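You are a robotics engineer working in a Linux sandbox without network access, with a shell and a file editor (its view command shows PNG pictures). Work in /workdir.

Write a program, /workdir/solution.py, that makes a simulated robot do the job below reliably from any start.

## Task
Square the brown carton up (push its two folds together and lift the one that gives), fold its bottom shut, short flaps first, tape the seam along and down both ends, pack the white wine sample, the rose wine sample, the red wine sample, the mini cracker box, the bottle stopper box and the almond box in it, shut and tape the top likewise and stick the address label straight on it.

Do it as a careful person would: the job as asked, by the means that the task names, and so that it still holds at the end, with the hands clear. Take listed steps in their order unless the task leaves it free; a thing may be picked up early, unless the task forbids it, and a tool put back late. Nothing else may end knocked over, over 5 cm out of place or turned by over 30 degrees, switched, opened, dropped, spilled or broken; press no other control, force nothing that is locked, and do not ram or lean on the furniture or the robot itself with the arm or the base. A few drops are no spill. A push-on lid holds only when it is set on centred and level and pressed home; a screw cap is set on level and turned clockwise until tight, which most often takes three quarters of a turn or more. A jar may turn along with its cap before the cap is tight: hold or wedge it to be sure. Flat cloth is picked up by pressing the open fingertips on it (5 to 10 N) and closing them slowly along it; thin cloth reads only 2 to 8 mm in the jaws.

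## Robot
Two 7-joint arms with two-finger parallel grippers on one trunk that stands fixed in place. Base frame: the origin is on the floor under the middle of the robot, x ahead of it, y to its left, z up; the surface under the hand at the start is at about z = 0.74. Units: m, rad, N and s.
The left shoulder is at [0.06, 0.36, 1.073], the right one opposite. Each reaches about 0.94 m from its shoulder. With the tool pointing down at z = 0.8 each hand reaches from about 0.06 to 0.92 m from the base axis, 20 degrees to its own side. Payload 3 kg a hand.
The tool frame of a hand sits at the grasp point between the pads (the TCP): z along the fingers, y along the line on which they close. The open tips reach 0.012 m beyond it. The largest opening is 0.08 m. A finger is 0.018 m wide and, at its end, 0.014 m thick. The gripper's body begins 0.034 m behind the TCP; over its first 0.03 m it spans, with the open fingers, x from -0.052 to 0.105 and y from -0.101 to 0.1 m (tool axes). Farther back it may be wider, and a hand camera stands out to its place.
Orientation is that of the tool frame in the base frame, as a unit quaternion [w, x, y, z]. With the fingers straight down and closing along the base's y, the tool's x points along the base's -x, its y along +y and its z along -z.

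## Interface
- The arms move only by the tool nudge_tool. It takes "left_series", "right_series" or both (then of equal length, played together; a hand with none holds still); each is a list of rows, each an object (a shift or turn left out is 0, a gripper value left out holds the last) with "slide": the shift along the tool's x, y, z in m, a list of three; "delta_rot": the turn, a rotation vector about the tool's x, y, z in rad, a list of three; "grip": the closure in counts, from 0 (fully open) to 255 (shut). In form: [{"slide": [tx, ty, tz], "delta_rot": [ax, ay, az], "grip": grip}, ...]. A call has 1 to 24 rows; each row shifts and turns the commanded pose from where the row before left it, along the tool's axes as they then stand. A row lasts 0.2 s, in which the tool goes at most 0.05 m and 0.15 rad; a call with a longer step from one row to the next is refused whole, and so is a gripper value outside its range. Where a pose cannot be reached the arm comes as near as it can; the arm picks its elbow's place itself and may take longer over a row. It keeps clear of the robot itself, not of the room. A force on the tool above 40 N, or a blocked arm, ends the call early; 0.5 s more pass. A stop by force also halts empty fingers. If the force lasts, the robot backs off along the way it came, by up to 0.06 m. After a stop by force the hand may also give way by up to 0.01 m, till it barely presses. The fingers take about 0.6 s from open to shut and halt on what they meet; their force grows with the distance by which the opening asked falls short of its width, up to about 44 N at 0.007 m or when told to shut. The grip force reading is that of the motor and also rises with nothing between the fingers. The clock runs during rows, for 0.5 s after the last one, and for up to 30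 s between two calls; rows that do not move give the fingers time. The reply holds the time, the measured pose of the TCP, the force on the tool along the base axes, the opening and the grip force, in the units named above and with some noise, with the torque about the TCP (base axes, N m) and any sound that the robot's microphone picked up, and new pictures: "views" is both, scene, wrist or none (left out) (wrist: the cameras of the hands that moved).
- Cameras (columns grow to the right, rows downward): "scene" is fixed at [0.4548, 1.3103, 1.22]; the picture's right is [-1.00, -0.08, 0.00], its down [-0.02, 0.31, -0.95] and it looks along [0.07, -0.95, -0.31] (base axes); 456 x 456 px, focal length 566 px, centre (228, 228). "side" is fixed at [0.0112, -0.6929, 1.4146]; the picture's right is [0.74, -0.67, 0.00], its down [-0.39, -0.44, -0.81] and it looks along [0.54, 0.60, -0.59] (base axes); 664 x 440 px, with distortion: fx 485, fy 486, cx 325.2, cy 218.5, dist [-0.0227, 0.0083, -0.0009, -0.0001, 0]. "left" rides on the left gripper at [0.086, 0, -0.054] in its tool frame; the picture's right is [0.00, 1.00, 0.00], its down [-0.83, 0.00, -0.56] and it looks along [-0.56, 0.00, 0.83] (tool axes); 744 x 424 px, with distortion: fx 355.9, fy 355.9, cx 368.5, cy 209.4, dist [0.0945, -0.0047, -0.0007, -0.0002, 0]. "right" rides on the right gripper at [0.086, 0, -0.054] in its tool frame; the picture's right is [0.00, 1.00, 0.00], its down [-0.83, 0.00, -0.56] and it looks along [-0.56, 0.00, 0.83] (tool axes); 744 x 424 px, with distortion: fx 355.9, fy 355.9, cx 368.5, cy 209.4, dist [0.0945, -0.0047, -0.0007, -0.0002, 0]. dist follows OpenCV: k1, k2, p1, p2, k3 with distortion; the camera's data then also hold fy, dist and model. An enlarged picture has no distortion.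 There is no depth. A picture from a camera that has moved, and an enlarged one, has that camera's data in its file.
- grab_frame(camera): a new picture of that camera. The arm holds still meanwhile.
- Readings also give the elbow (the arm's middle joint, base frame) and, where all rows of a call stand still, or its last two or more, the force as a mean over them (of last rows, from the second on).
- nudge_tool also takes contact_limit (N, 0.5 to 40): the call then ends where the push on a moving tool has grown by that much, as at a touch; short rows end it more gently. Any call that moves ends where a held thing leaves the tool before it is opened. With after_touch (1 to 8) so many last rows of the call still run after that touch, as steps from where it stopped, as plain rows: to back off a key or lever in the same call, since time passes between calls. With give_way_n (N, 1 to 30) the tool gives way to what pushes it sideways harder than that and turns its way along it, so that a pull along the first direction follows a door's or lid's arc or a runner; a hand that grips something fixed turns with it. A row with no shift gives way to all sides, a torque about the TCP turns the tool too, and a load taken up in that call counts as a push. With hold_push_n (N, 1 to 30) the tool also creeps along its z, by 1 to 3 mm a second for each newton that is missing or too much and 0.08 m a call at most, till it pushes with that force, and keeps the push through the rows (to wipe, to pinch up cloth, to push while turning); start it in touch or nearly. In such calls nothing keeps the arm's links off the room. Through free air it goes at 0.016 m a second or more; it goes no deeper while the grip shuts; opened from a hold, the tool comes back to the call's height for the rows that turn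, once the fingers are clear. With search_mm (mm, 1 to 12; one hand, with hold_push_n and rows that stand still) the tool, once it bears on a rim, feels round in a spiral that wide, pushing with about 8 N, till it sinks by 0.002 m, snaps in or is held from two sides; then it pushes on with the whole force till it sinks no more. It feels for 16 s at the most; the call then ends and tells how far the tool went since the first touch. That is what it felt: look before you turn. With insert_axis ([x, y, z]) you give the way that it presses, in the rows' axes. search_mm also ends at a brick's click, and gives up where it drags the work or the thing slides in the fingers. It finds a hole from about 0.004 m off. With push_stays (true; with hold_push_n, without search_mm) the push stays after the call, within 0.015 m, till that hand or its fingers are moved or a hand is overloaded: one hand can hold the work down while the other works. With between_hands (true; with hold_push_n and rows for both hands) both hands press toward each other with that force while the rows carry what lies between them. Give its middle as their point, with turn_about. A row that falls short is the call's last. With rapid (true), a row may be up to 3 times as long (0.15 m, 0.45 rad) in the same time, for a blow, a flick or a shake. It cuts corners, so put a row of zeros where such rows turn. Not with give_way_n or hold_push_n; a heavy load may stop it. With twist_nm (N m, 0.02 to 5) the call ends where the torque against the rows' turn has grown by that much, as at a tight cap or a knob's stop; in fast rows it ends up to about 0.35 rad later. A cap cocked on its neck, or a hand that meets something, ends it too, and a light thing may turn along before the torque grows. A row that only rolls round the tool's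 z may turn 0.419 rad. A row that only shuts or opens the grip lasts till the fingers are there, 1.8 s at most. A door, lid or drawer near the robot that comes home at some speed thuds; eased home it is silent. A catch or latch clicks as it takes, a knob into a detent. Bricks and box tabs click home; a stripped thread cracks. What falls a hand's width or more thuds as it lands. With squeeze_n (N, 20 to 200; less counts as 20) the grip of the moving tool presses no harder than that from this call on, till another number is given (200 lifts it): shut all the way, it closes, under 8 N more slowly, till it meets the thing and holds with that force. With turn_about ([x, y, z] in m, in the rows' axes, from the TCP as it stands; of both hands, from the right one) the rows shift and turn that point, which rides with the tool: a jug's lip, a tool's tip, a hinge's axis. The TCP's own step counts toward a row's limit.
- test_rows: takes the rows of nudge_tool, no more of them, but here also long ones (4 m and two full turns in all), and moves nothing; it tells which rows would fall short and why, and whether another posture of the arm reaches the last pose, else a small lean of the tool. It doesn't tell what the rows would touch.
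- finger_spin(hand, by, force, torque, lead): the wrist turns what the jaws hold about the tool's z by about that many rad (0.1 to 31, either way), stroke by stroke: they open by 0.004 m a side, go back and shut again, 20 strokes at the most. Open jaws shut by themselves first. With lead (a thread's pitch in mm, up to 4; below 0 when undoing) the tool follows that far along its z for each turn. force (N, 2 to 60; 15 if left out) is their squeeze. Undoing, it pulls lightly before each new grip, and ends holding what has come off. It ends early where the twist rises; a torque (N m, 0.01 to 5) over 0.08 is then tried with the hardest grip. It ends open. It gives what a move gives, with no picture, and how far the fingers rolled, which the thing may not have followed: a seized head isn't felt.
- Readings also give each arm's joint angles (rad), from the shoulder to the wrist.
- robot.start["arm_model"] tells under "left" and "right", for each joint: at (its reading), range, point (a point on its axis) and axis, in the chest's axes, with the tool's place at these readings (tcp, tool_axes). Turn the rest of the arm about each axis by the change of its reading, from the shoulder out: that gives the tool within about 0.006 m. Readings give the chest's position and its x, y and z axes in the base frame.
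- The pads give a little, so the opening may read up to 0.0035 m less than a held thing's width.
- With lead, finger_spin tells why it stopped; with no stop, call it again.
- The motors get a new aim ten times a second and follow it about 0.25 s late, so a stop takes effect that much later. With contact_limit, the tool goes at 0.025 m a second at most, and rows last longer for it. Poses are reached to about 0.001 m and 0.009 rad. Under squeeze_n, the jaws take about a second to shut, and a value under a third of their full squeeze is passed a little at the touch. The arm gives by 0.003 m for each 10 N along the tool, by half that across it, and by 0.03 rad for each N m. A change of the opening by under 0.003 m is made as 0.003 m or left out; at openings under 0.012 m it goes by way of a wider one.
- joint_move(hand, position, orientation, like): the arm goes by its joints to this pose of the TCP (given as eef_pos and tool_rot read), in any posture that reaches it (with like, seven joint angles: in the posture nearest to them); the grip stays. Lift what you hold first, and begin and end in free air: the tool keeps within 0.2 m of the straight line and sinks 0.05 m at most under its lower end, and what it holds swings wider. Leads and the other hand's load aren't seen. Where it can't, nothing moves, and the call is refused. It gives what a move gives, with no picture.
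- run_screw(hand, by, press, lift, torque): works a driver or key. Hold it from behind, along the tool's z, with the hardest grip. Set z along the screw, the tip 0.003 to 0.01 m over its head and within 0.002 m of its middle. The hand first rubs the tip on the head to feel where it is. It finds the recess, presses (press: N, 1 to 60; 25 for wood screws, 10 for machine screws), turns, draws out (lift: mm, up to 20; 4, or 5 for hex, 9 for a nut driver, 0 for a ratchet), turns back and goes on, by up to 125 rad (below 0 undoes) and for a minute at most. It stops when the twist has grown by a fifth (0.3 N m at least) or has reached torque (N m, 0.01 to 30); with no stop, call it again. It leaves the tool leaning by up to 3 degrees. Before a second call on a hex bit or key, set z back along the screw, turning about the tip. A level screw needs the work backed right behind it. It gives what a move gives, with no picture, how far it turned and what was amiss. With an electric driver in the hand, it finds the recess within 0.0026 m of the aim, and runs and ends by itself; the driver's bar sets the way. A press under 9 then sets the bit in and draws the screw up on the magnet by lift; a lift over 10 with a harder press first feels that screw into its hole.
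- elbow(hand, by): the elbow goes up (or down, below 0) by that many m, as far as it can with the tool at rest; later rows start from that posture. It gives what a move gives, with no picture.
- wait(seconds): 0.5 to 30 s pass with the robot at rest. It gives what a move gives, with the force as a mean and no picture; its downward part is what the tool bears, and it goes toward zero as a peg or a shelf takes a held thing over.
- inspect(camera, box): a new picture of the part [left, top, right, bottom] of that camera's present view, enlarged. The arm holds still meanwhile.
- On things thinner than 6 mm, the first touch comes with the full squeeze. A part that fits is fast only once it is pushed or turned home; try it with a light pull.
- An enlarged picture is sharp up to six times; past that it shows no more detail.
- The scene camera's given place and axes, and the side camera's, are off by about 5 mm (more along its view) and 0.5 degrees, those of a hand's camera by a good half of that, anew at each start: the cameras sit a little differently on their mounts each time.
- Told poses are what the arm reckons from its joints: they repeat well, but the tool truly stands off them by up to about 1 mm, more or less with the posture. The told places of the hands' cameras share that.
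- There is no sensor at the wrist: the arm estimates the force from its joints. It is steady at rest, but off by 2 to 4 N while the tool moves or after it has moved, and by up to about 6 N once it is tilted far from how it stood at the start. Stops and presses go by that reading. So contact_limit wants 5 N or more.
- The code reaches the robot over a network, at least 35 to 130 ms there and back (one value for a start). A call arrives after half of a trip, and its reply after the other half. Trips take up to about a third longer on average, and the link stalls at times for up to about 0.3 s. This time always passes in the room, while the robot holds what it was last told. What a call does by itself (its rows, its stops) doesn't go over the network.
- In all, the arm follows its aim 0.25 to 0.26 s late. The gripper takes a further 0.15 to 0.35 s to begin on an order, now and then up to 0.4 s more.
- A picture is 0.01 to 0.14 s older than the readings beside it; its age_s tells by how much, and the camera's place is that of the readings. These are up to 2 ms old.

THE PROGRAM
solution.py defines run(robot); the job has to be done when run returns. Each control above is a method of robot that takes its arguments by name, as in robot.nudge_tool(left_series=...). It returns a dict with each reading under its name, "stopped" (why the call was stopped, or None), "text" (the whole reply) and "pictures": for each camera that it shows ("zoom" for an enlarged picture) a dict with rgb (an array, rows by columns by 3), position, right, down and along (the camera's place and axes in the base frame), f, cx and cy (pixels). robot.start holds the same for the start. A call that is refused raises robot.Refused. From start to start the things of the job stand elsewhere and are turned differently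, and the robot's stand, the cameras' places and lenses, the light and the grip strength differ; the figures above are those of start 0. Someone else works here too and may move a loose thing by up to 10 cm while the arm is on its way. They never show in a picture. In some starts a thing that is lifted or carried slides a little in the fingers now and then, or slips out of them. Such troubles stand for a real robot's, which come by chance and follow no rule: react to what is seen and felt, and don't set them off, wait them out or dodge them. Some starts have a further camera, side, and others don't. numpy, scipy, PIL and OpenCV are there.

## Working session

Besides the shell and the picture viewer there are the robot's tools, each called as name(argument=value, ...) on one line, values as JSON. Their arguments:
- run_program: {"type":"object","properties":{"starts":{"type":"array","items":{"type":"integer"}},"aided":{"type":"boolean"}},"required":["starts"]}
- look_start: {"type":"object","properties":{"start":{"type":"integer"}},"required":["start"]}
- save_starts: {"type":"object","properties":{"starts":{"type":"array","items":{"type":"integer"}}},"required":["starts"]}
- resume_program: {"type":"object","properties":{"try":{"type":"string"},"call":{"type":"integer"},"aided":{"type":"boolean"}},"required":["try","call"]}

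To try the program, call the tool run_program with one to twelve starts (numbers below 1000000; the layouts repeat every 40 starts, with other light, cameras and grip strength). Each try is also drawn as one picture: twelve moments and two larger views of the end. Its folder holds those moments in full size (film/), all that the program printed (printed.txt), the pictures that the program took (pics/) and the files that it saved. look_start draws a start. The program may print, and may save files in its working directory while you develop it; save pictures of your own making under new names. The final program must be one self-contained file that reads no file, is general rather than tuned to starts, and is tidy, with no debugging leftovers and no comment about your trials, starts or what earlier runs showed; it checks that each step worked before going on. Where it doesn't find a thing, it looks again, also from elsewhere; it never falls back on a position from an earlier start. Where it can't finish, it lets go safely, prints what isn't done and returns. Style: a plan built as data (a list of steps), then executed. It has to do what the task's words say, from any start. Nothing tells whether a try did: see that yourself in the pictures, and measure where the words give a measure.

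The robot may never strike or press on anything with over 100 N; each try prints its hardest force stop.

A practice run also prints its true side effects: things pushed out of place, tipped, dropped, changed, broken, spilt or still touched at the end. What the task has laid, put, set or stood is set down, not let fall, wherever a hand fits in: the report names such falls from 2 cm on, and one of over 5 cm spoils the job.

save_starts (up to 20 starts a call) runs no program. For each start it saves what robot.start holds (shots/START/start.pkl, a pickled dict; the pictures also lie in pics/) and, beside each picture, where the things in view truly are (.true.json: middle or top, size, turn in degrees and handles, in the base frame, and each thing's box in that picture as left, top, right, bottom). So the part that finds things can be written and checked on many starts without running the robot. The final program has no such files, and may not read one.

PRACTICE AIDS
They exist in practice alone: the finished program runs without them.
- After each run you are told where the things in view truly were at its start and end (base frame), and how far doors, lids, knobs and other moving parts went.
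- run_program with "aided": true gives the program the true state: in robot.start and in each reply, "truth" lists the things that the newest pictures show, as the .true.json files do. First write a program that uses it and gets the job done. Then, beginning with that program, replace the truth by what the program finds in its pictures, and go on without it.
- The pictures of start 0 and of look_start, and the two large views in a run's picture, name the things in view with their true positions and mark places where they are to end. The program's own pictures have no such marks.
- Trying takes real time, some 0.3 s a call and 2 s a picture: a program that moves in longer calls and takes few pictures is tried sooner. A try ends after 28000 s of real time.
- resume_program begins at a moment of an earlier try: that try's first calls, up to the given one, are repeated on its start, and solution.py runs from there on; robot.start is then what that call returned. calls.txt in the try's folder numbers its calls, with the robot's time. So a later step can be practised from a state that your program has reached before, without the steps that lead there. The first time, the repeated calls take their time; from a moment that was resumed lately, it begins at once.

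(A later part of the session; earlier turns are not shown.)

```bash
cd /workdir && cat src/f_eyes.py src/g_carry.py src/h_square.py
```

```text
# ---------------------------------------------------------------- finding things

# Two rounds of places (x, y, z, yaw, tilt) from which the left hand looks; the right hand mirrors them.
VANTAGES = ([(0.56, 0.2, 1.15, 25, 8), (0.66, 0.42, 1.14, -35, 12), (0.5, 0.58, 1.13, 45, 12), (0.6, 0.33, 1.17, 85, 12)],
            [(0.5, 0.25, 1.22, 0, 15), (0.62, 0.5, 1.1, -60, 5), (0.52, 0.52, 1.2, 20, 20), (0.58, 0.25, 1.12, 60, 20)])


def guess_at(place):
    def faces(values):
        return Place(vec(*values[:2], TABLE), values[2]).outer(place.shape.faces)

    return Guess(place.shape.paint, faces, vec(*place.middle[:2], place.yaw), vec(0.03, 0.03, 10))


def tube_faces(values):
    """The lying carton, from the middle and bearing of its upper wall and the angle at which its short walls stand."""
    x, y, yaw, angle = values
    back, top = -0.17 * cos(angle), 0.17 * sin(angle) + 0.004
    ring = np.array([(-0.122, 0, top), (0.122, 0, top), (back + 0.122, 0, 0), (back - 0.122, 0, 0)])
    rims = [corners + 0.136 * side * ACROSS for corners, side in ((ring, 1), (ring, -1), (np.roll(ring, 1, 0), -1), (np.roll(ring, 1, 0), 1))]
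    return Place(vec(x, y, TABLE), yaw).outer(np.stack(rims, 1))


def box_faces(hinges, values):
    """The standing box, from its middle, bearing and skew and the folds of its far, left, near and right flaps."""
    x, y, yaw, skew, *folds = values
    along, across = heading(yaw) * (LENGTH / 2 + 0.002), heading(yaw + 90 + skew) * (WIDTH / 2 + 0.002)
    foot = vec(x, y, TABLE) + [along - across, along + across, across - along, -along - across]
    faces = [foot]
    for a, b, fold, lower in zip(foot, np.roll(foot, -1, 0), folds, (0.004, 0, 0.004, 0)):
        hinge = (hinges - TABLE - lower) * UP
        tip = hinge + FLAP * (UP * cos(fold) + heading(bearing(b - a) + 90) * sin(fold))
        faces += [[a, b, b + hinge, a + hinge], [a + hinge, b + hinge, b + tip, a + tip]]
    return np.array(faces)


def watch_pose(hand, box):
    """A hand beside and above the box, its camera looking at it."""
    outward = SIDE[hand] * box.across
    return at_height(box.middle + 0.27 * outward, 1.12), leaning(outward, 15, outward)


def slit_darkness(views, blank):
    """How much darker than the card the two slits are that a flat carton shows beside its middle."""
    lines = blank.outer(np.array([[(x, y, 0.012) for y in (-0.12, -0.1, -0.08, -0.06, 0.06, 0.08, 0.1, 0.12)]
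                                  for x in np.arange(-0.045, -0.025, 0.001)]))
    seen = [view.colours(lines) for view in views]
    return sum(np.ptp(colours[..., 0], axis=0) @ (clear.min(0) == 1) for colours, clear in seen)


class Eyes:
    """The hands' cameras, and the places where they last saw each thing."""

    def __init__(self, rig):
        self.rig = rig
        self.cameras = {hand: Camera() for hand in HANDS}
        self.vantages = list(VANTAGES)
        self.places = {}

    def view(self, hand):
        rig, other = self.rig, OTHER[hand]
        reply = rig.robot.grab_frame(camera=hand)
        view = View(self.cameras[hand], reply["pictures"][hand])
        arm = rig.arms[other].balls(rig.joints(other)[None])[0, :7]
        keep(self, hand, reply)  # dev
        view.hide(np.vstack([carried(finger_balls(rig.width(hand)), rig.pose(hand)),
                             hand_balls(rig.width(other), rig.pose(other)), np.insert(arm, 3, 0.07, 1)]))
        return view

    def survey(self):
        """Views of the whole table from both hands, from other places than the last time."""
        rig, views = self.rig, []
        self.vantages.reverse()
        rig.rest(*HANDS)
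        rig.grip({LEFT: OPEN, RIGHT: OPEN})
        for x, y, z, yaw, tilt in self.vantages[0]:
            ways = {hand: heading(SIDE[hand] * yaw) for hand in HANDS}
            rig.follow({hand: [(vec(x, SIDE[hand] * y, z), leaning(way, tilt, -way))] for hand, way in ways.items()})
            views += map(self.view, HANDS)
        rig.follow({hand: [REST[hand]] for hand in HANDS})
        return views

    def others(self, *names):
        """The places of the things on the table, but for the named ones."""
        return [place for name, place in self.places.items() if name not in ("table", *names)]

    def find(self, views, name, shapes, near=None, apart_from=None):
        """The place of a thing that has one of the shapes, or None; near is a point within 0.15 m of it."""
        best = 0.0, None
        for shape in shapes:
            cell = max(0.004, shape.size.max() / 80)
            chart = Chart(views, shape.paint, TABLE + shape.faces[..., 2].mean() * (name != "leaflet"), cell)
            if "table" in self.places:
                chart.painted *= covered(chart.points, self.places["table"], 0.005)
            if near is not None:
                chart.painted *= np.linalg.norm((chart.points - near)[..., :2], axis=2) < 0.15 + shape.size.max() / 2
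            for place in apart_from or self.others(name):
                chart.painted *= ~covered(chart.points, place, 0.015 if place.shape.size[2] > 0.05 else 0.004)
            score, middle, yaw = chart.search(shape.faces, shape.yaws)
            guess = guess_at(Place(middle, yaw, shape))
            fit(views, [guess], (3 * cell, 1.5 * cell, cell))
            log('.   find', name, '%.2f %.2f' % (score, guess.match), guess.seen, guess.values)  # dev
            if score > 0.15 and guess.match > 0.4 and score + guess.match > best[0]:
                best = score + guess.match + 0.03, Place(vec(*guess.values[:2], TABLE), guess.values[2], shape)
        place = best[1]
        if name == "carton" and place:
            return max(place, Place(place.middle, place.yaw - 180, place.shape), key=lambda p: slit_darkness(views, p))
        return place

    def learn(self, views):
        """Finds all things, and from them the table's tones and the cameras' true places. Tells what is missing."""
        middle = block_balls((0.45, -0.55, TABLE), (0.9, 0.55, TABLE), 0.015)[None, :, :3]
        for camera in self.cameras.values():
            seen = np.vstack([colours[clear == 1] for colours, clear in
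                              (view.colours(middle) for view in views if view.camera is camera)])
            camera.table += np.median(seen[np.abs(seen - np.median(seen, 0))[:, 1:].max(1) < 0.08], 0)
        self.places = {}
        for name, shapes in SHAPES.items():
            if place := self.find(views, name, shapes[:1]):
                self.places[name] = place
        guesses = list(map(guess_at, self.places.values()))
        fit(views, guesses, (0.008, 0.004, 0.003), self.cameras.values())
        for place, guess in zip(self.places.values(), guesses):
            place.middle, place.yaw = vec(*guess.values[:2], TABLE), wrap(guess.values[2])
        return [name for name in SHAPES if name not in self.places]

    def locate(self, name, *views):
        """Finds a thing anew: in some views and near its last place, or else anywhere on the table."""
        place = views and self.find(views, name, SHAPES[name], self.places[name].middle)
        if not place:
            views = self.survey()
            place = self.find(views, name, SHAPES[name])
        if not place:
            place = self.find(views + self.survey(), name, SHAPES[name], apart_from=self.others("carton", *MOVABLE))
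        if not place:
            raise Unseen(f"the {name} is not to be seen")
        self.places[name] = place
        compare(name, place)  # dev
        return place

    def come_to_watch(self, box, *hands):
        for hand in hands:
            if sum(apart(self.rig.aim[hand], watch_pose(hand, box))) > 0.15:
                self.rig.swing(hand, watch_pose(hand, box))

    def watch(self, box, *hands):
        self.come_to_watch(box, *hands)
        return list(map(self.view, hands))

    def carton(self, views, faces, starts, spread):
        """The best fit of the opened carton from some sets of values, looking farther afield while it is poor."""
        shifts = sorted(grid(*[np.linspace(-0.1, 0.1, 7)] * 2), key=np.linalg.norm)
        best = Guess(CARD, faces, None, None)
        for shift in shifts:
            for values in starts:
                guess = Guess(CARD, faces, np.append(values[:2] + shift, values[2:]), spread)
                fit(views, [guess], (0.02, 0.012, 0.006, 0.004))
                best = max(best, guess, key=lambda one: one.match * (one.seen > 30))
            if best.match > 0.75:
                break
        log('    carton', best.values, best.seen, '%.2f' % best.match, shift)  # dev
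        if best.match < 0.5:
            raise Trouble("the carton is not as it should be")
        return best.values

    def tube(self, blank):
        """The lying carton's upper wall, and the angle of its short walls."""
        starts = [vec(*blank.at(0.005 + 0.17 * cos(angle))[:2], blank.yaw, angle) for angle in (80, 55)]
        x, y, yaw, angle = self.carton(self.watch(Place(blank.middle, 0), *HANDS), tube_faces, starts, vec(0.05, 0.05, 15, 20))
        compare('tube', Place(vec(x, y, angle), yaw))  # dev
        return Place(vec(x, y, TABLE + 0.002 + 0.17 * sin(angle)), yaw), angle

    def box(self, hands, *folds):
        """Finds the standing box anew, from guesses at its flaps' folds (far, left, near, right). Tells the folds."""
        box = self.places["carton"]
        hinges = box.middle[2]
        values = self.carton(self.watch(box, *hands), lambda values: box_faces(hinges, values),
                             [vec(*box.middle[:2], box.yaw, 0, *fold) for fold in folds],
                             vec(0.05, 0.05, 15, 0.2 if hinges == UPRIGHT else 3, 5, 5, 5, 5))
        self.places["carton"] = box_at(values, values[2], hinges)
        compare('box', self.places["carton"])  # dev
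        return values[4:]

    def in_box(self, view, name):
        """Whether a view from above shows an item's paint inside the open box."""
        shape = SHAPES[name][0]
        points = self.places["carton"].outer(grid(np.arange(-0.11, 0.11, 0.004), np.arange(-0.075, 0.075, 0.004), -0.06))
        colours, clear = view.colours(points[None])
        share = (likeness(colours, shape.paint) * clear).sum() * 0.004 ** 2 / shape.size[:2].prod()
        log('    inbox', name, '%.2f' % share)  # dev
        return share > 0.15

    def handle(self):
        """How the gun's handle sits in the right hand: shifted along the tool's axes, and tipped between the pads."""
        shape, (p, rotation), view = SHAPES[GUN][0], self.rig.pose(RIGHT), self.view(RIGHT)
        handle = (block_faces(*shape.blocks[0]) - GRIP) @ IN_HAND

        def faces(values):
            return (handle @ (turn(UP, values[4]) @ turn(ACROSS, values[3])).T + values[:3]) @ rotation.T + p

        guesses = [Guess(shape.paint, faces, vec(slid, 0, 0, 0, 0), vec(0.01, 0.003, 0.005, 10, 2))
                   for slid in (-0.002, -0.009, -0.016, -0.026, 0.005)]
        for guess in guesses:
            fit([view], [guess], (0.012, 0.005, 0.002, 0.001))
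        best = max(guesses, key=lambda guess: guess.seen * (guess.match - 0.6))
        log('    handle', np.round(best.values * [1000, 1000, 1000, 1, 1], 1), best.seen, '%.2f' % best.match, true_seat(p, rotation))  # dev
        return best.values[:4]


# ---------------------------------------------------------------- taking things and setting them down

@dataclass(frozen=True)
class Hold:
    """How a hand takes a thing across its width: at which end the camera is, how far off its grip, how tilted."""
    hand: str
    end: int
    offset: float
    pitch: float = 0
    roll: float = 0
    margin: float = 0.011

    def pose(self, place):
        rotation = turn(place.across, self.pitch) @ turn(place.along, self.roll) @ aimed(-UP, self.end * place.along)
        deeper = 0.01 * max(abs(sin(self.pitch)), abs(sin(self.roll)))
        return place.outer(place.shape.grip - (self.end * self.offset, 0, deeper)), rotation

    def opening(self, place):
        return place.shape.width + 2 * self.margin

    def way(self, place):
        """Four poses that lead from free air down to the thing."""
        pose = self.pose(place)
        return [*rising(self.hand, pose, FREE)[::-1], moved(pose, 0.05 * UP), pose]

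    def suits(self, rig, place, others):
        stage = Stage([(self.hand, self.opening(place), self.way(place))])
        balls = stage.balls()
        return ((balls[:, 2] - balls[:, 3]).min() > TABLE + 0.003 and room(balls, [place]) > 0
                and room(balls, others) > (0.001 if place.shape in SHAPES[GUN] else 0.003) and stage.comfort(rig) > 0.1)


GUN_HOLD = Hold(RIGHT, -1, 0, margin=0.014)
PACKING_HOLDS = [Hold(LEFT, end, offset, margin=margin) for margin in (0.011, 0.007) for offset in (0.005, 0.018)
                 for end in (-1, 1)]
MOVING_HOLDS = sorted((Hold(hand, end, offset, pitch, roll, margin) for hand in HANDS for end in (-1, 1)
                       for offset in (0, 0.018, -0.018) for pitch in (0, 15, -15, 30, -30, 45, -45)
                       for roll in (0, 15, -15, 27, -27) for margin in (0.011, 0.007)),
                      key=lambda hold: abs(hold.pitch) + 2 * abs(hold.roll) + 600 * abs(hold.offset) - 5000 * hold.margin
                      + 200 * (hold.hand == RIGHT))


def first_hold(job, name, holds):
    return next((hold for hold in holds if hold.suits(job.rig, job.eyes.places[name], job.eyes.others(name))), None)


def approach(job, hold, place, then):
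    """Brings an open hand over a thing, in a posture that suits the poses that come after the grip."""
    rig, way = job.rig, hold.way(place)
    if np.linalg.norm(rig.aim[OTHER[hold.hand]][0] - way[0][0]) < 0.4:
        rig.rest(OTHER[hold.hand])
    rig.rise(hold.hand, FREE)
    rig.grip({hold.hand: hold.opening(place)})
    rig.swing(hold.hand, *way, *then(place))
    rig.move(hold.hand, way[1])


def take(job, name, holds, then=lambda place: []):
    """Grips a thing with the first of some holds that suits, and tells which; None if none does."""
    rig, eyes = job.rig, job.eyes
    for _ in range(5):
        seen, hold = eyes.places[name], first_hold(job, name, holds)
        if not hold:
            return None
        hand = hold.hand
        log('   ', name, *vars(hold).values())  # dev
        approach(job, hold, seen, then)
        view = eyes.view(hand)
        rig.move(hand, hold.way(seen)[2])
        place = eyes.locate(name, view, eyes.view(hand))
        place.yaw = seen.yaw + wrap(place.yaw - seen.yaw, place.shape.yaws.stop)
        if place.shape is not seen.shape or np.linalg.norm(place.middle - seen.middle) > 0.01 or abs(place.yaw - seen.yaw) > 10:
            continue
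        if rig.aim[hand][0][2] > FREE:
            approach(job, hold, place, then)
        *_, near, grasp = hold.way(place)
        rig.move(hand, near, moved(grasp, 0.03 * UP), pace=0.01)
        if rig.move(hand, grasp, pace=0.004, touch=8):
            continue
        if name == FRAIL:
            rig.grip({hand: place.shape.width - 0.001}, squeeze=200)
        else:
            rig.grip({hand: 0}, squeeze=200 if name == GUN else 20)
        if rig.holds(hand, place.shape.width):
            job.held = name, hold
            return hold
        rig.grip({hand: hold.opening(place)})
    raise Trouble(f"the {name} was not caught")


def set_down(job, place, pose):
    """Lowers what a hand holds to a pose till it is felt to stand, and lets go of it."""
    rig, (name, hold) = job.rig, job.held
    rig.move(hold.hand, moved(pose, 0.02 * UP), gently=True)
    rig.move(hold.hand, moved(pose, -0.003 * UP * (name != FRAIL)), pace=0.002, touch=6)
    rig.grip({hold.hand: hold.opening(place)})
    job.eyes.places[name], job.held = place, None
    rig.rise(hold.hand, FREE)


def carry(job, place):
    """Takes what a hand holds through free air to a place."""
    rig, hold = job.rig, replace(job.held[1], roll=0)
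    top, above, _, down = hold.way(place)
    rig.move(hold.hand, *rising(hold.hand, rig.aim[hold.hand], FREE), gently=True)
    rig.swing(hold.hand, top, down)
    rig.move(hold.hand, above)
    set_down(job, place, down)


# ---------------------------------------------------------------- squaring the carton up
# The flat carton's length points at the fold that gives; its bottom flaps are then on the right.

def drag_way(blank, goal, cost):
    """Places through which the flat carton goes to a goal, turning where the cost of the room it takes is least."""
    yaws = np.append(blank.yaw, span(blank.yaw, blank.yaw + wrap(goal.yaw - blank.yaw), 8))

    def way(via):
        first, last = ([a + (b - a) * share for share in span(0, 1, 0.03 / (0.001 + np.linalg.norm(b - a)))]
                       for a, b in ((blank.middle, via), (via, goal.middle)))
        stops = [(p, yaws[0]) for p in first] + [(via, yaw) for yaw in yaws[1:]] + [(p, yaws[-1]) for p in last]
        return [Place(*stop, blank.shape) for stop in stops]

    def trouble(via):
        detour = np.linalg.norm(via - blank.middle) + np.linalg.norm(via - goal.middle)
        return cost(np.vstack(list(map(place_balls, way(via))))) + 0.1 * detour

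    vias = (blank.middle + goal.middle) / 2 + grid(np.linspace(-0.09, 0.09, 7), np.linspace(-0.06, 0.06, 5), 0)
    return way(min(vias, key=trouble))


def drag_carton(job):
    """Slides and turns the flat carton, under a fingertip of each hand, to where the hands have room at its folds."""
    rig = job.rig
    for _ in range(5):
        blank = job.look_at_blank()
        if np.linalg.norm(blank.middle - job.flat.middle) < 0.008 and abs(wrap(blank.yaw - job.flat.yaw)) < 3:
            return
        way = [blank] + [place for place in drag_way(blank, job.flat, job.crowding) if abs(place.yaw - blank.yaw) < 57]
        first = 90 - (way[-1].yaw - blank.yaw) / 2

        def poses(places, height):
            return {hand: [(place.at(up=height) + 0.115 * SIDE[hand] * heading(first + place.yaw - blank.yaw),
                            leaning(SIDE[hand] * ACROSS, 5, SIDE[hand] * ACROSS)) for place in places] for hand in HANDS}

        rig.grip({LEFT: 0, RIGHT: 0})
        rig.follow(poses(way[:1], 0.2))
        rig.follow(poses(way[:1], 0.036))
        rig.follow(poses(way[:1], 0.018), pace=0.002, pressing=True)
        rig.follow(poses(way[1:], 0.018), pace=0.008, pressing=True)
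        rig.follow(poses(way[-1:], 0.3))
    raise Trouble("the carton does not slide")


def squeeze_poses(blank):
    """The poses of the left hand that stops one fold and of the right hand that lifts the other."""
    x = blank.along
    return (blank.at(-0.22, 0, 0.013), leaning(-x, 8, -x)), (blank.at(0.223, 0, 0.014), leaning(-x, 5, x))


def corner_pose(hinge, x, angle, press):
    """The lifting hand on the rising corner, when the wall under it stands at an angle on its hinge."""
    rotation = leaning(-x, np.interp(angle, [32, 70, 95], [5, 40, 45]), x)
    corner = hinge + (0.17 - press) * (x * cos(angle) + UP * sin(angle)) + 0.002 * UP
    return corner + rotation @ vec(0.0095, 0, np.interp(angle, [32, 60], [-0.004, 0.002])), rotation


def raising_pose(hinge, x, angle):
    """The same on the way up, on which the carton's foot slides away from the stop."""
    slid = np.interp(angle, [55, 70, 90, 104, 134], [0, 0.017, 0.032, 0.045, 0.091])
    return corner_pose(hinge + slid * x, x, angle, np.interp(angle, [105, 125], [0.004, 0.002]))


def tipping_way(tube):
    """The right hand's way to the upper bottom flap of the lying carton (three poses), and on till it hangs."""
    x, y = tube.along, tube.across
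    p, rotation = tube.at(0, -0.115), aimed(y, x)
    tipped = [(p + UP * np.interp(a, [0, 20, 50, 90], [0.06, 0.14, 0.2, 0.16]) + y * 0.1 * a / 90, turn(-x, a) @ rotation)
              for a in (0, 10, 20, 35, 50, 70, 90)]
    return [(p - 0.06 * y + 0.12 * UP, turn(-x, 40) @ rotation), (p - 0.05 * y, rotation), (p, rotation)] + tipped


def squaring_stage(blank):
    stop, lift = squeeze_poses(blank)
    raising = [raising_pose(blank.at(0.035), blank.along, angle) for angle in (32, 70, 104, 134)]
    return Stage([(RIGHT, 0.048, [moved(lift, 0.1 * UP), lift, *raising]),
                  (RIGHT, 0.048, tipping_way(Place(blank.at(0.03, 0, 0.17), blank.yaw))), (LEFT, 0.048, [stop])],
                 [place_balls(blank)])


def square_up(job):
    rig = job.rig
    drag_carton(job)
    blank = job.eyes.places["carton"]
    x = blank.along
    stop, lift = squeeze_poses(blank)
    rig.grip({LEFT: 0.048, RIGHT: 0.048})
    rig.swing(RIGHT, moved(lift, 0.28 * UP), *squaring_stage(blank).ways[0][2])
    rig.swing(LEFT, moved(stop, 0.28 * UP), stop)
    rig.follow({LEFT: [moved(stop, 0.03 * UP)], RIGHT: [moved(lift, 0.03 * UP)]})
    rig.follow({LEFT: [stop], RIGHT: [lift]}, pace=0.004)
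    if not rig.shift(RIGHT, -0.045 * x, pace=0.002, touch=8):
        raise Trouble("the folds were not met")
    rig.shift(RIGHT, -0.008 * x + 0.006 * UP, pace=0.002, pressing=True)
    for _ in range(3):
        rig.shift(RIGHT, -0.003 * x, pace=0.002, pressing=True)
    fold = rig.pose(RIGHT)[0]
    rig.move(RIGHT, *((fold + 0.17 * (x * (cos(a) - cos(5)) + UP * (sin(a) - sin(5))) - x * 0.008 * (1 - a / 34), lift[1])
                      for a in span(5, 32, 3.3)), pressing=True)
    hinge = at_height(rig.pose(LEFT)[0], TABLE + 0.003) + 0.25 * x

    def yielding(angle):
        share = np.interp(angle, [60, 104], [0, 1])
        return stop[0] + 0.025 * share * UP, leaning(-x, 8 + 12 * share, -x)

    angles = span(32, 104, 3)
    rig.follow({RIGHT: [raising_pose(hinge, x, a) for a in angles], LEFT: list(map(yielding, angles))}, pressing=True)
    rig.shift(LEFT, -0.01 * x + 0.02 * UP, -0.1 * x + 0.15 * UP, 0.1 * UP)
    rig.move(RIGHT, *(raising_pose(hinge, x, a) for a in span(104, 134, 3)), pressing=True)
    rig.wait(3)
    rig.move(RIGHT, *(corner_pose(hinge + 0.089 * x, x, a, np.interp(a, [100, 130], [-0.003, 0])) for a in span(134, 78, 3)),
             pressing=True)
    rig.shift(RIGHT, 0.05 * x + 0.05 * UP, 0.08 * UP)
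    job.tube, angle = job.eyes.tube(blank)
    if angle < 65:
        raise Trouble("the carton fell flat again")


def stand_up(job):
    rig, spot = job.rig, job.spot
    tube, job.tube = job.tube or job.eyes.tube(job.eyes.places["carton"])[0], None
    over, before, grasp, *tipping = tipping_way(tube)
    down = spot.at(-0.01, -WIDTH / 2, 0.065), aimed(-UP, -spot.along)
    rig.grip({LEFT: OPEN, RIGHT: 0.048})
    rig.rest(LEFT)
    rig.swing(RIGHT, over, before, grasp, *tipping, down)
    rig.move(RIGHT, before)
    rig.move(RIGHT, grasp, pace=0.02)
    rig.grip({RIGHT: 0}, squeeze=200)
    try:
        if rig.width(RIGHT) < 0.0012:
            raise Trouble("the flap was not caught")
        rig.move(RIGHT, *tipping, moved(down, 0.075 * UP), moved(down, 0.015 * UP), gently=True, pace=0.03, swing=0.1)
        rig.move(RIGHT, moved(down, -0.008 * UP), pace=0.002, touch=6)
    finally:
        rig.grip({RIGHT: 0.03})
    job.eyes.places["carton"] = spot
    rig.shift(RIGHT, 0.1 * UP)
```

```bash
cd /workdir && cat src/i_flaps.py src/j_tape.py src/k_pack.py
```

```text
# ---------------------------------------------------------------- folding the flaps
# The box's length points away from the robot, its "across" to the robot's left.

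STANDING, CREASED, SHUT = (0, 0, 0, 0), (75, 50, 75, 50), (90, 90, 90, 90)
FOLD_STATES = STANDING, (72, 0, 72, 0), (75, 50, 75, 0), (75, 0, 75, 50), CREASED, SHUT


def far_hand(box):
    """The hand that has the shorter way to the box's far end."""
    return LEFT if box.at(0.2)[1] > -0.01 else RIGHT


def short_flap_pose(box, hand, angle):
    """An open hand whose inner finger has folded the short flap at its end to an angle."""
    end, camera = (1 if hand == far_hand(box) else -1), SIDE[far_hand(box)]
    lever = np.interp(angle, [0, 40], [0.06, 0.05])
    inward = lever * sin(angle) - 0.002 * cos(angle) - np.interp(angle, [80, 110], [0.054, 0.042])
    height = lever * cos(angle) + 0.002 * sin(angle) - 0.004 + TIP
    return box.at(end * (LENGTH / 2 - inward), -0.0265 * camera, height), aimed(-UP, camera * box.across)


def edge_pose(box, hand, angle, press, lean=15):
    """An open hand with both fingertips on the edge of the long flap at its side, folded to an angle."""
    outward = SIDE[hand] * box.across
    rotation = leaning(outward, lean, outward)
    edge = box.at(0, SIDE[hand] * (WIDTH / 2 - FLAP * sin(angle)), FLAP * cos(angle) + 0.00175 * sin(angle) - press)
    return edge - TIP * rotation[:, 2], rotation


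def folding_stage(box):
    return Stage([(hand, OPEN, [short_flap_pose(box, hand, angle) for angle in (-15, 40, 122)]) for hand in HANDS],
                 [place_balls(box)])


def fold_short_flaps(rig, box):
    """Folds both short flaps well past level and holds them there, so that they stay nearly shut."""
    far = far_hand(box)

    def sweep(first, last):
        rig.follow({hand: [short_flap_pose(box, hand, a) for a in span(first, last, 8)] for hand in HANDS},
                   pressing=True)

    for hand in (far, OTHER[far]):
        ready = short_flap_pose(box, hand, -15)
        above = moved(ready, 0.05 * UP)
        aside = moved(above, 0.08 * UP + 0.15 * SIDE[hand] * box.across - 0.05 * box.along * (hand == far))
        rig.swing(hand, aside, above, ready, short_flap_pose(box, hand, 122))
        rig.move(hand, above, ready)
    sweep(-15, 122)
    rig.wait(5)
    sweep(122, 50)
    rig.follow({hand: [(at_height(rig.aim[hand][0], box.middle[2] + 0.115), rig.aim[hand][1])] for hand in HANDS})


def crease_long_flap(rig, box, hand, first=0.0, midway=None):
    """Folds a long flap flat from the angle at which it stands, and holds it there so that it stays half shut."""
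    def pressed(angle):
        return edge_pose(box, hand, angle, 0.0045, np.interp(angle, [0, 35, 60], [15, 30, 15]) if midway else 15)

    rig.move(hand, edge_pose(box, hand, first, -0.05), edge_pose(box, hand, first, -0.012))
    rig.move(hand, pressed(first), pace=0.002, pressing=True)
    rig.move(hand, *map(pressed, span(first, 35, 4)), pressing=True)
    if midway:
        midway()
    rig.move(hand, *map(pressed, span(35, 88, 5)), pressing=True)
    rig.wait(4)
    rig.move(hand, *(edge_pose(box, hand, a, np.interp(a, [30, 88], [-0.005, 0.002])) for a in span(88, 30, 7)))
    rig.move(hand, moved(rig.aim[hand], 0.06 * UP + 0.1 * SIDE[hand] * box.across), watch_pose(hand, box))


def fold_three_flaps(job):
    """Short flaps first; one hand holds them down till the first long flap is over them."""
    rig, holder = job.rig, far_hand(job.box)
    folder = OTHER[holder]
    fold_short_flaps(rig, job.box)
    rig.shift(folder, 0.3 * SIDE[folder] * job.box.across + 0.08 * UP)
    rig.swing(folder, watch_pose(folder, job.box), *(edge_pose(job.box, folder, angle, 0) for angle in (0, 88)))
    job.eyes.box([folder], (72, 0, 72, 0))
    box = job.box
    hold = box.at(0, 0.05 * SIDE[holder], TIP - 0.004), aimed(-UP, SIDE[holder] * box.across)

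    def let_go():
        rig.shift(holder, 0.03 * UP, pace=0.01)
        rig.shift(holder, 0.085 * UP)
        rig.move(holder, watch_pose(holder, box))

    rig.move(holder, moved(hold, 0.11 * UP), moved(hold, 0.05 * UP))
    rig.move(holder, hold, pace=0.005, pressing=True)
    crease_long_flap(rig, box, folder, midway=let_go)


def fold_flaps(job):
    rig, eyes = job.rig, job.eyes
    rig.grip({LEFT: OPEN, RIGHT: OPEN})
    for _ in range(5):
        folds = dict(zip(HANDS, eyes.box(HANDS, *FOLD_STATES[:-1])[1::2]))
        hand = min(folds, key=folds.get)
        if folds[hand] > 30:
            return
        if max(folds.values()) < 30:
            centre_box(job)
            fold_three_flaps(job)
        else:
            crease_long_flap(rig, job.box, hand, folds[hand] * (folds[hand] > 8))
    raise Trouble("a long flap stands up again")


# ---------------------------------------------------------------- taping
# The right hand holds the gun upright from the side and draws it from the far end toward the robot.

CORNER = LENGTH / 2 + 0.002
WALL = CORNER + ROLLER_RADIUS
GUN_BALLS = np.array([(*IN_HAND @ (vec(x, y, 0.029) - GRIP), radius) for x, y, radius in
                      ((0.036, 0.009, 0.058), (0.125, -0.036, 0.036), (-0.14, -0.018, 0.02))])


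def gun_raising(gun):
    """The poses that lift the gun off the table, point it ahead and roll it onto its edge."""
    p, rotation = GUN_HOLD.pose(gun)
    yaws = span(wrap(gun.yaw), np.clip(wrap(gun.yaw), -25, 25), 30)
    p = p + (0.075 if abs(wrap(gun.yaw)) < 25 else 0.11) * UP
    flat = [(p, turn(UP, yaw - gun.yaw) @ rotation) for yaw in (gun.yaw, *yaws)]
    along, edge = heading(yaws[-1]), -0.0265 * heading(yaws[-1] + 90) - GRIP[2] * UP
    return flat + [(p + edge - turn(along, a) @ edge + 0.0015 * a * UP, turn(along, a) @ flat[-1][1])
                   for a in (3, 7, 13, 20, 30, 45, 60, 75, 90)]


def gun_stage(gun):
    way = gun_raising(gun)
    return Stage([(RIGHT, 0.05, [GUN_HOLD.pose(gun), *way[:-9], way[-4], way[-1]])], [carried(GUN_BALLS, *way)])


def roller_pose(box, along, up, lean):
    """The hand's pose with the roller's middle at a place of the box, the handle leaning toward the robot."""
    rotation = aimed(box.across, UP * cos(lean) - box.along * sin(lean))
    return box.at(along, 0, up) - rotation @ IN_HAND @ (ROLLER - GRIP), rotation


def taping_stage(box):
    way = [roller_pose(box, *stop) for stop in
           ((WALL + 0.025, 0.04, 0), (WALL + 0.025, -0.055, 0), (WALL, 0.002, -10), (0.03, 0.01, 8), (-CORNER, 0.01, 48),
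            (-WALL, -0.057, 55), (-WALL - 0.025, -0.057, 37))]
    return Stage([(RIGHT, 0.022, way)], [carried(GUN_BALLS, *way)])


class Seat:
    """How far the gun has slid and tipped in the right hand since it was gripped."""

    def __init__(self, eyes):
        self.eyes, self.first, self.change = eyes, eyes.handle(), np.zeros(4)

    def check(self):
        """Looks at the handle again, and tells whether it sits well enough to begin a stroke."""
        change = self.eyes.handle() - self.first
        self.change = change * (np.abs(change) > (0.0035, 1, 0.002, 1))
        return (np.abs(self.change) < (0.012, 1, 0.004, 8)).all()

    def made_up(self, pose):
        """The hand's pose that puts the gun where it would be at a pose, had it not slid."""
        rotation = pose[1] @ turn(ACROSS, -self.change[3])
        return pose[0] - rotation @ self.change[:3], rotation


def turn_gun(job):
    """For a gun that lay upside down: the left hand holds it by the handle's end and turns it round."""
    rig = job.rig
    side = vec(0.52, min(-0.1, job.box.middle[1] - 0.24), 1.02), aimed(ACROSS, UP)
    turning = [(side[0] + 0.014 * ACROSS + 0.1 * UP, aimed(-UP, heading(yaw))) for yaw in (90, 135, 180, 225, 270)]
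    rig.move(RIGHT, side, gently=True)
    job.seat.check()
    rig.move(RIGHT, job.seat.made_up(side))
    rig.grip({LEFT: 0.05})
    rig.swing(LEFT, moved(turning[0], 0.06 * UP + 0.15 * ACROSS), *turning)
    rig.move(LEFT, moved(turning[0], 0.06 * UP))
    rig.move(LEFT, turning[0], pace=0.01)
    rig.grip({LEFT: 0}, squeeze=200)
    if rig.holds(LEFT, 0.022):
        rig.grip({RIGHT: 0.05})
        rig.move(RIGHT, moved(side, -0.1 * ACROSS), pace=0.02)
        rig.move(LEFT, *turning[1:], gently=True)
        rig.move(RIGHT, side, pace=0.01)
        rig.grip({RIGHT: 0}, squeeze=200)
    handed = rig.holds(LEFT, 0.022)
    rig.grip({LEFT: OPEN})
    rig.shift(LEFT, 0.06 * UP, 0.25 * ACROSS, pace=0.02)
    if not handed:
        raise Trouble("the left hand missed the tape gun")


def take_gun(job):
    for _ in range(3):
        if gun_suits(job, job.eyes.places[GUN]):
            break
        move_thing(job, GUN, busy_room(taping_stage(job.spot)))
    if not take(job, GUN, [GUN_HOLD], lambda gun: gun_stage(gun).ways[0][2]):
        raise Trouble("the tape gun is out of reach")
    gun = job.eyes.places[GUN]
    job.seat = Seat(job.eyes)
    job.rig.shift(RIGHT, *np.outer([0.002, 0.004, 0.006, 0.008, 0.01, 0.012, 0.012, 0.01, 0.006, 0.003], UP))
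    job.rig.move(RIGHT, *gun_raising(gun), gently=True)
    if gun.shape is not SHAPES[GUN][0]:
        turn_gun(job)
        gun.shape = SHAPES[GUN][0]


def lay_gun(job, gun):
    rig = job.rig
    job.seat.check()
    way = [job.seat.made_up(pose) for pose in gun_raising(gun)[::-1]]
    rig.move(RIGHT, (at_height(way[0][0], max(rig.aim[RIGHT][0][2], way[0][0][2])), way[0][1]), *way, gently=True)
    set_down(job, gun, moved(GUN_HOLD.pose(gun), job.seat.change[0] * gun.along))


def tape_seam(job):
    rig, eyes = job.rig, job.eyes
    centre_box(job)
    take_gun(job)
    box, seat = job.box, job.seat

    def at(along, up, lean):
        return seat.made_up(roller_pose(box, along, up, lean))

    shut = box.at(-0.02, 0, TIP + 0.002 - 0.006), aimed(-UP, -box.along)
    rig.move(RIGHT, moved(at(WALL + 0.025, 0.04, 0), -0.2 * box.across), at(WALL + 0.025, 0.04, 0),
             at(WALL + 0.025, -0.05, 0), gently=True)
    rig.grip({LEFT: OPEN})
    rig.swing(LEFT, moved(shut, 0.13 * UP + 0.12 * box.across), moved(shut, 0.1 * UP), shut)
    rig.move(LEFT, moved(shut, 0.1 * UP), moved(shut, 0.05 * UP))
    rig.move(LEFT, shut, pace=0.005, pressing=True)
    if not seat.check():
        raise Trouble("the tape gun has slid in the hand")
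    rig.move(RIGHT, at(WALL + 0.012, -0.055, 0), at(WALL - 0.003, -0.055, 0), at(WALL - 0.003, 0.002, -10),
             *(at(CORNER + (0.009 + 0.001 * sin(a)) * cos(a), 0.002 + 0.0105 * sin(a), -10) for a in span(0, 90, 15)),
             at(0.095, 0.0115, 0), pace=0.004, pressing=True)
    rotation = leaning(box.across, 40, box.across)
    steady = box.at(-0.02, 0.055, 0.008 - 0.005) - TIP * rotation[:, 2], rotation
    rig.shift(LEFT, 0.04 * UP, pace=0.01)
    rig.shift(LEFT, 0.03 * UP + 0.05 * box.across - 0.03 * box.along)
    rig.move(LEFT, moved(steady, 0.04 * UP + 0.02 * box.across - 0.03 * box.along), moved(steady, 0.015 * UP))
    rig.move(LEFT, steady, pace=0.002, pressing=True)
    seat.check()
    rig.move(RIGHT, *(at(s, 0.0115, np.interp(s, [-CORNER, 0.03, 0.095], [48, 8, 0])) for s in span(0.095, -CORNER, 0.01)),
             pace=0.02, pressing=True)
    seat.check()
    rig.move(RIGHT, *(at(-CORNER - 0.009 * sin(a), 0.002 + 0.0105 * cos(a), 48 + a / 13) for a in span(0, 90, 15)),
             at(-WALL + 0.003, -0.057, 55), pace=0.004, pressing=True)
    cut = False
    for first, last in ((55, 37), (37, 31)):
        if not cut:
            rig.move(RIGHT, *(at(-WALL + 0.002, -0.057, lean) for lean in span(first, last, 2)), pace=0.008, pressing=True)
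            cut = "snap" in rig.reading["text"]
    rig.move(RIGHT, at(-WALL - 0.025, -0.057, 40), pace=0.006)
    rig.shift(LEFT, 0.02 * UP + 0.01 * box.across, 0.12 * UP + 0.15 * box.across)
    rig.move(RIGHT, at(-WALL - 0.04, 0.06, 30), gently=True)
    rig.move(LEFT, watch_pose(LEFT, box))
    coming = labelling_stage(job) if box.middle[2] == UPRIGHT else boxing_stage(job.spot)
    lay_gun(job, gun_parking(job, busy_room(coming)) or eyes.places[GUN])
    tape_pictures(box)  # dev
    if min(eyes.box(HANDS, SHUT, CREASED)[1::2]) < 75 or not cut:
        raise Trouble("the seam is not taped")


# ---------------------------------------------------------------- shifting the box and turning it over

def wall_pose(hand, middle, across, roll, press):
    """An open hand with its fingertips on a long wall, at one side of a point in the box, rolled with the box."""
    outward = SIDE[hand] * across
    rotation = turn(across, roll) @ leaning(outward, 80, UP)
    return middle + outward * (WIDTH / 2 + 0.004 - press) - TIP * rotation[:, 2], rotation


def wall_poses(stops, press):
    return {hand: [wall_pose(hand, *stop, press) for stop in stops] for hand in HANDS}


def quarter_turns(box, spot):
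    """Two quarter turns, each a list of (grip point, across, roll): onto the box's end, and on onto its bottom."""
    def stops(first, last, across, roll):
        return [(first, box.across, roll), (at_height(first, 0.99), box.across, roll),
                (at_height((first + last) / 2, 0.99), unit(box.across + across), roll + 45),
                (at_height(last, 0.99), across, roll + 90), (last, across, roll + 90)]

    level = TABLE + LENGTH / 2 + 0.062
    return (stops(box.at(-0.06, 0, -0.04), at_height(box.at(0.055), level), box.across, -30),
            stops(at_height(box.at(0.009), level), at_height(spot.at(0.06), UPRIGHT - 0.015), spot.across, -90))


def turning_stage(box):
    first, second = quarter_turns(box, box)
    swept = carried(block_balls((-0.17, -0.09, -0.17), (0.17, 0.09, -0.15)), (box.middle, box.axes))
    return Stage([(hand, OPEN, way + wall_poses(second[-1:], -0.03)[hand])
                  for hand, way in wall_poses(first + second, 0).items()], [swept])


def come_to_walls(rig, stops):
    rig.grip({LEFT: OPEN, RIGHT: OPEN})
    for hand, way in wall_poses(stops, -0.03).items():
        rig.swing(hand, moved(way[0], (FREE - way[0][0][2]) * UP + 0.05 * SIDE[hand] * stops[0][1]), *way)


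def leave_walls(rig, box):
    rig.follow({hand: [moved(rig.aim[hand], 0.04 * SIDE[hand] * box.across + 0.25 * UP)] for hand in HANDS})


def centre_box(job):
    """Slides the box back to its spot between both hands, if it has strayed."""
    rig, box, spot = job.rig, job.box, job.spot
    if np.linalg.norm((box.middle - spot.middle)[:2]) < 0.025 and abs(box.yaw - spot.yaw) < 7:
        return
    folds = job.eyes.box(HANDS, *FOLD_STATES)
    stops = [(at_height(place.at(0.06), box.middle[2] - 0.012), place.across, 0) for place in (job.box, spot)]
    come_to_walls(rig, stops)
    rig.follow(wall_poses(stops[:1], -0.03))
    rig.follow(wall_poses(stops, 0.003), pace=0.004, swing=0.03, pressing=True)
    rig.follow(wall_poses(stops[1:], -0.03), pace=0.006)
    leave_walls(rig, spot)
    job.eyes.places["carton"] = box_at(spot.middle, spot.yaw, box.middle[2])
    job.eyes.box(HANDS, folds)


def turn_over(job):
    rig = job.rig
    if job.box.middle[2] == BOTTOM_UP:
        first, second = quarter_turns(job.box, job.spot)
        come_to_walls(rig, second if job.on_end else first + second)
        for stops in (first, second)[job.on_end:]:
            middle, across, roll = stops[-1]
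            rig.follow(wall_poses(stops[:1], -0.03))
            rig.follow(wall_poses(stops[:1], 0.004), pace=0.004, pressing=True)
            rig.follow(wall_poses(stops[1:-1] + [(middle + 0.012 * UP, across, roll)], 0.004),
                       pace=0.02, swing=0.1, gently=True, pressing=True)
            rig.follow(wall_poses([(middle - 0.002 * UP, across, roll)], 0.004), pace=0.002, pressing=True)
            job.on_end = not job.on_end
            rig.follow(wall_poses(stops[-1:], -0.03), pace=0.006)
        job.eyes.places["carton"] = box_at(job.spot.middle, job.spot.yaw, UPRIGHT)
        leave_walls(rig, job.spot)
    job.eyes.box(HANDS, STANDING)


# ---------------------------------------------------------------- packing

def inside_pose(box, along, z):
    """The left hand in the open box, which it fills from side to side; it leans to get nearer to an end."""
    lean = np.interp(along, [-0.0255, -0.013, 0.008, 0.0245], [-10, 0, 0, 10])
    return at_height(box.at(along, -0.0255), z), leaning(-box.along, lean, box.across)


def shove(rig, box, item):
    """Pushes an item toward its end of the box with the back of a finger, unless something lies in the finger's way."""
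    side = np.sign(item.along)
    rig.grip({LEFT: 0})
    rig.move(LEFT, inside_pose(box, -0.016 * side, 0.805), pace=0.02)
    if rig.move(LEFT, inside_pose(box, -0.016 * side, 0.787), inside_pose(box, 0, 0.779), pace=0.003, touch=8):
        return
    rig.grip({LEFT: 2 * (item.shove - 0.022)})
    rocking = (0.008, -0.008, 0.004) if item is ITEMS[1] else (0.008,)
    rig.move(LEFT, *(inside_pose(box, along * side, 0.779) for along in rocking), pace=0.004)
    rig.shift(LEFT, 0.03 * UP - 0.004 * side * box.along, pace=0.01)


def put_in(job, item):
    rig, eyes = job.rig, job.eyes
    rig.move(LEFT, *rising(LEFT, rig.aim[LEFT], FREE), gently=True)
    eyes.box([RIGHT], STANDING)
    box, width = job.box, rig.width(LEFT)
    rig.swing(LEFT, inside_pose(box, 0, 1.04), inside_pose(box, item.along, item.height))
    rig.move(LEFT, inside_pose(box, 0, 0.88), gently=True, pace=0.02)
    if not rig.move(LEFT, inside_pose(box, item.along, item.height + 0.015), pace=0.004, touch=8):
        rig.move(LEFT, inside_pose(box, item.along, item.height), pace=0.002, touch=6)
    low = rig.aim[LEFT][0][2] < item.height + 0.012
    rig.grip({LEFT: width + 0.012})
    job.held = None
    rig.shift(LEFT, 0.025 * UP, pace=0.01)
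    if item.shove and low:
        shove(rig, box, item)
    rig.move(LEFT, inside_pose(box, 0, 0.88), inside_pose(box, 0, 1.04), pace=0.03)


def is_packed(job, item):
    over = inside_pose(job.box, 0, 1.04)
    if sum(apart(job.rig.aim[LEFT], over)) > 0.05:
        job.rig.swing(LEFT, over)
    return job.eyes.in_box(job.eyes.view(LEFT), item.name)


def pack(job, item):
    centre_box(job)
    job.eyes.come_to_watch(job.box, RIGHT)
    try:
        if not take(job, item.name, PACKING_HOLDS):
            clear_items(job, busy_room(boxing_stage(job.spot)), [item.name])
            take(job, item.name, PACKING_HOLDS)
    except Unseen as unseen:
        print(f"{unseen} on the table; looking into the box")
    if job.held:
        put_in(job, item)
    if not is_packed(job, item):
        raise Trouble(f"the {item.name} is not in the box")
    del job.eyes.places[item.name]
    packed(item)  # dev
```

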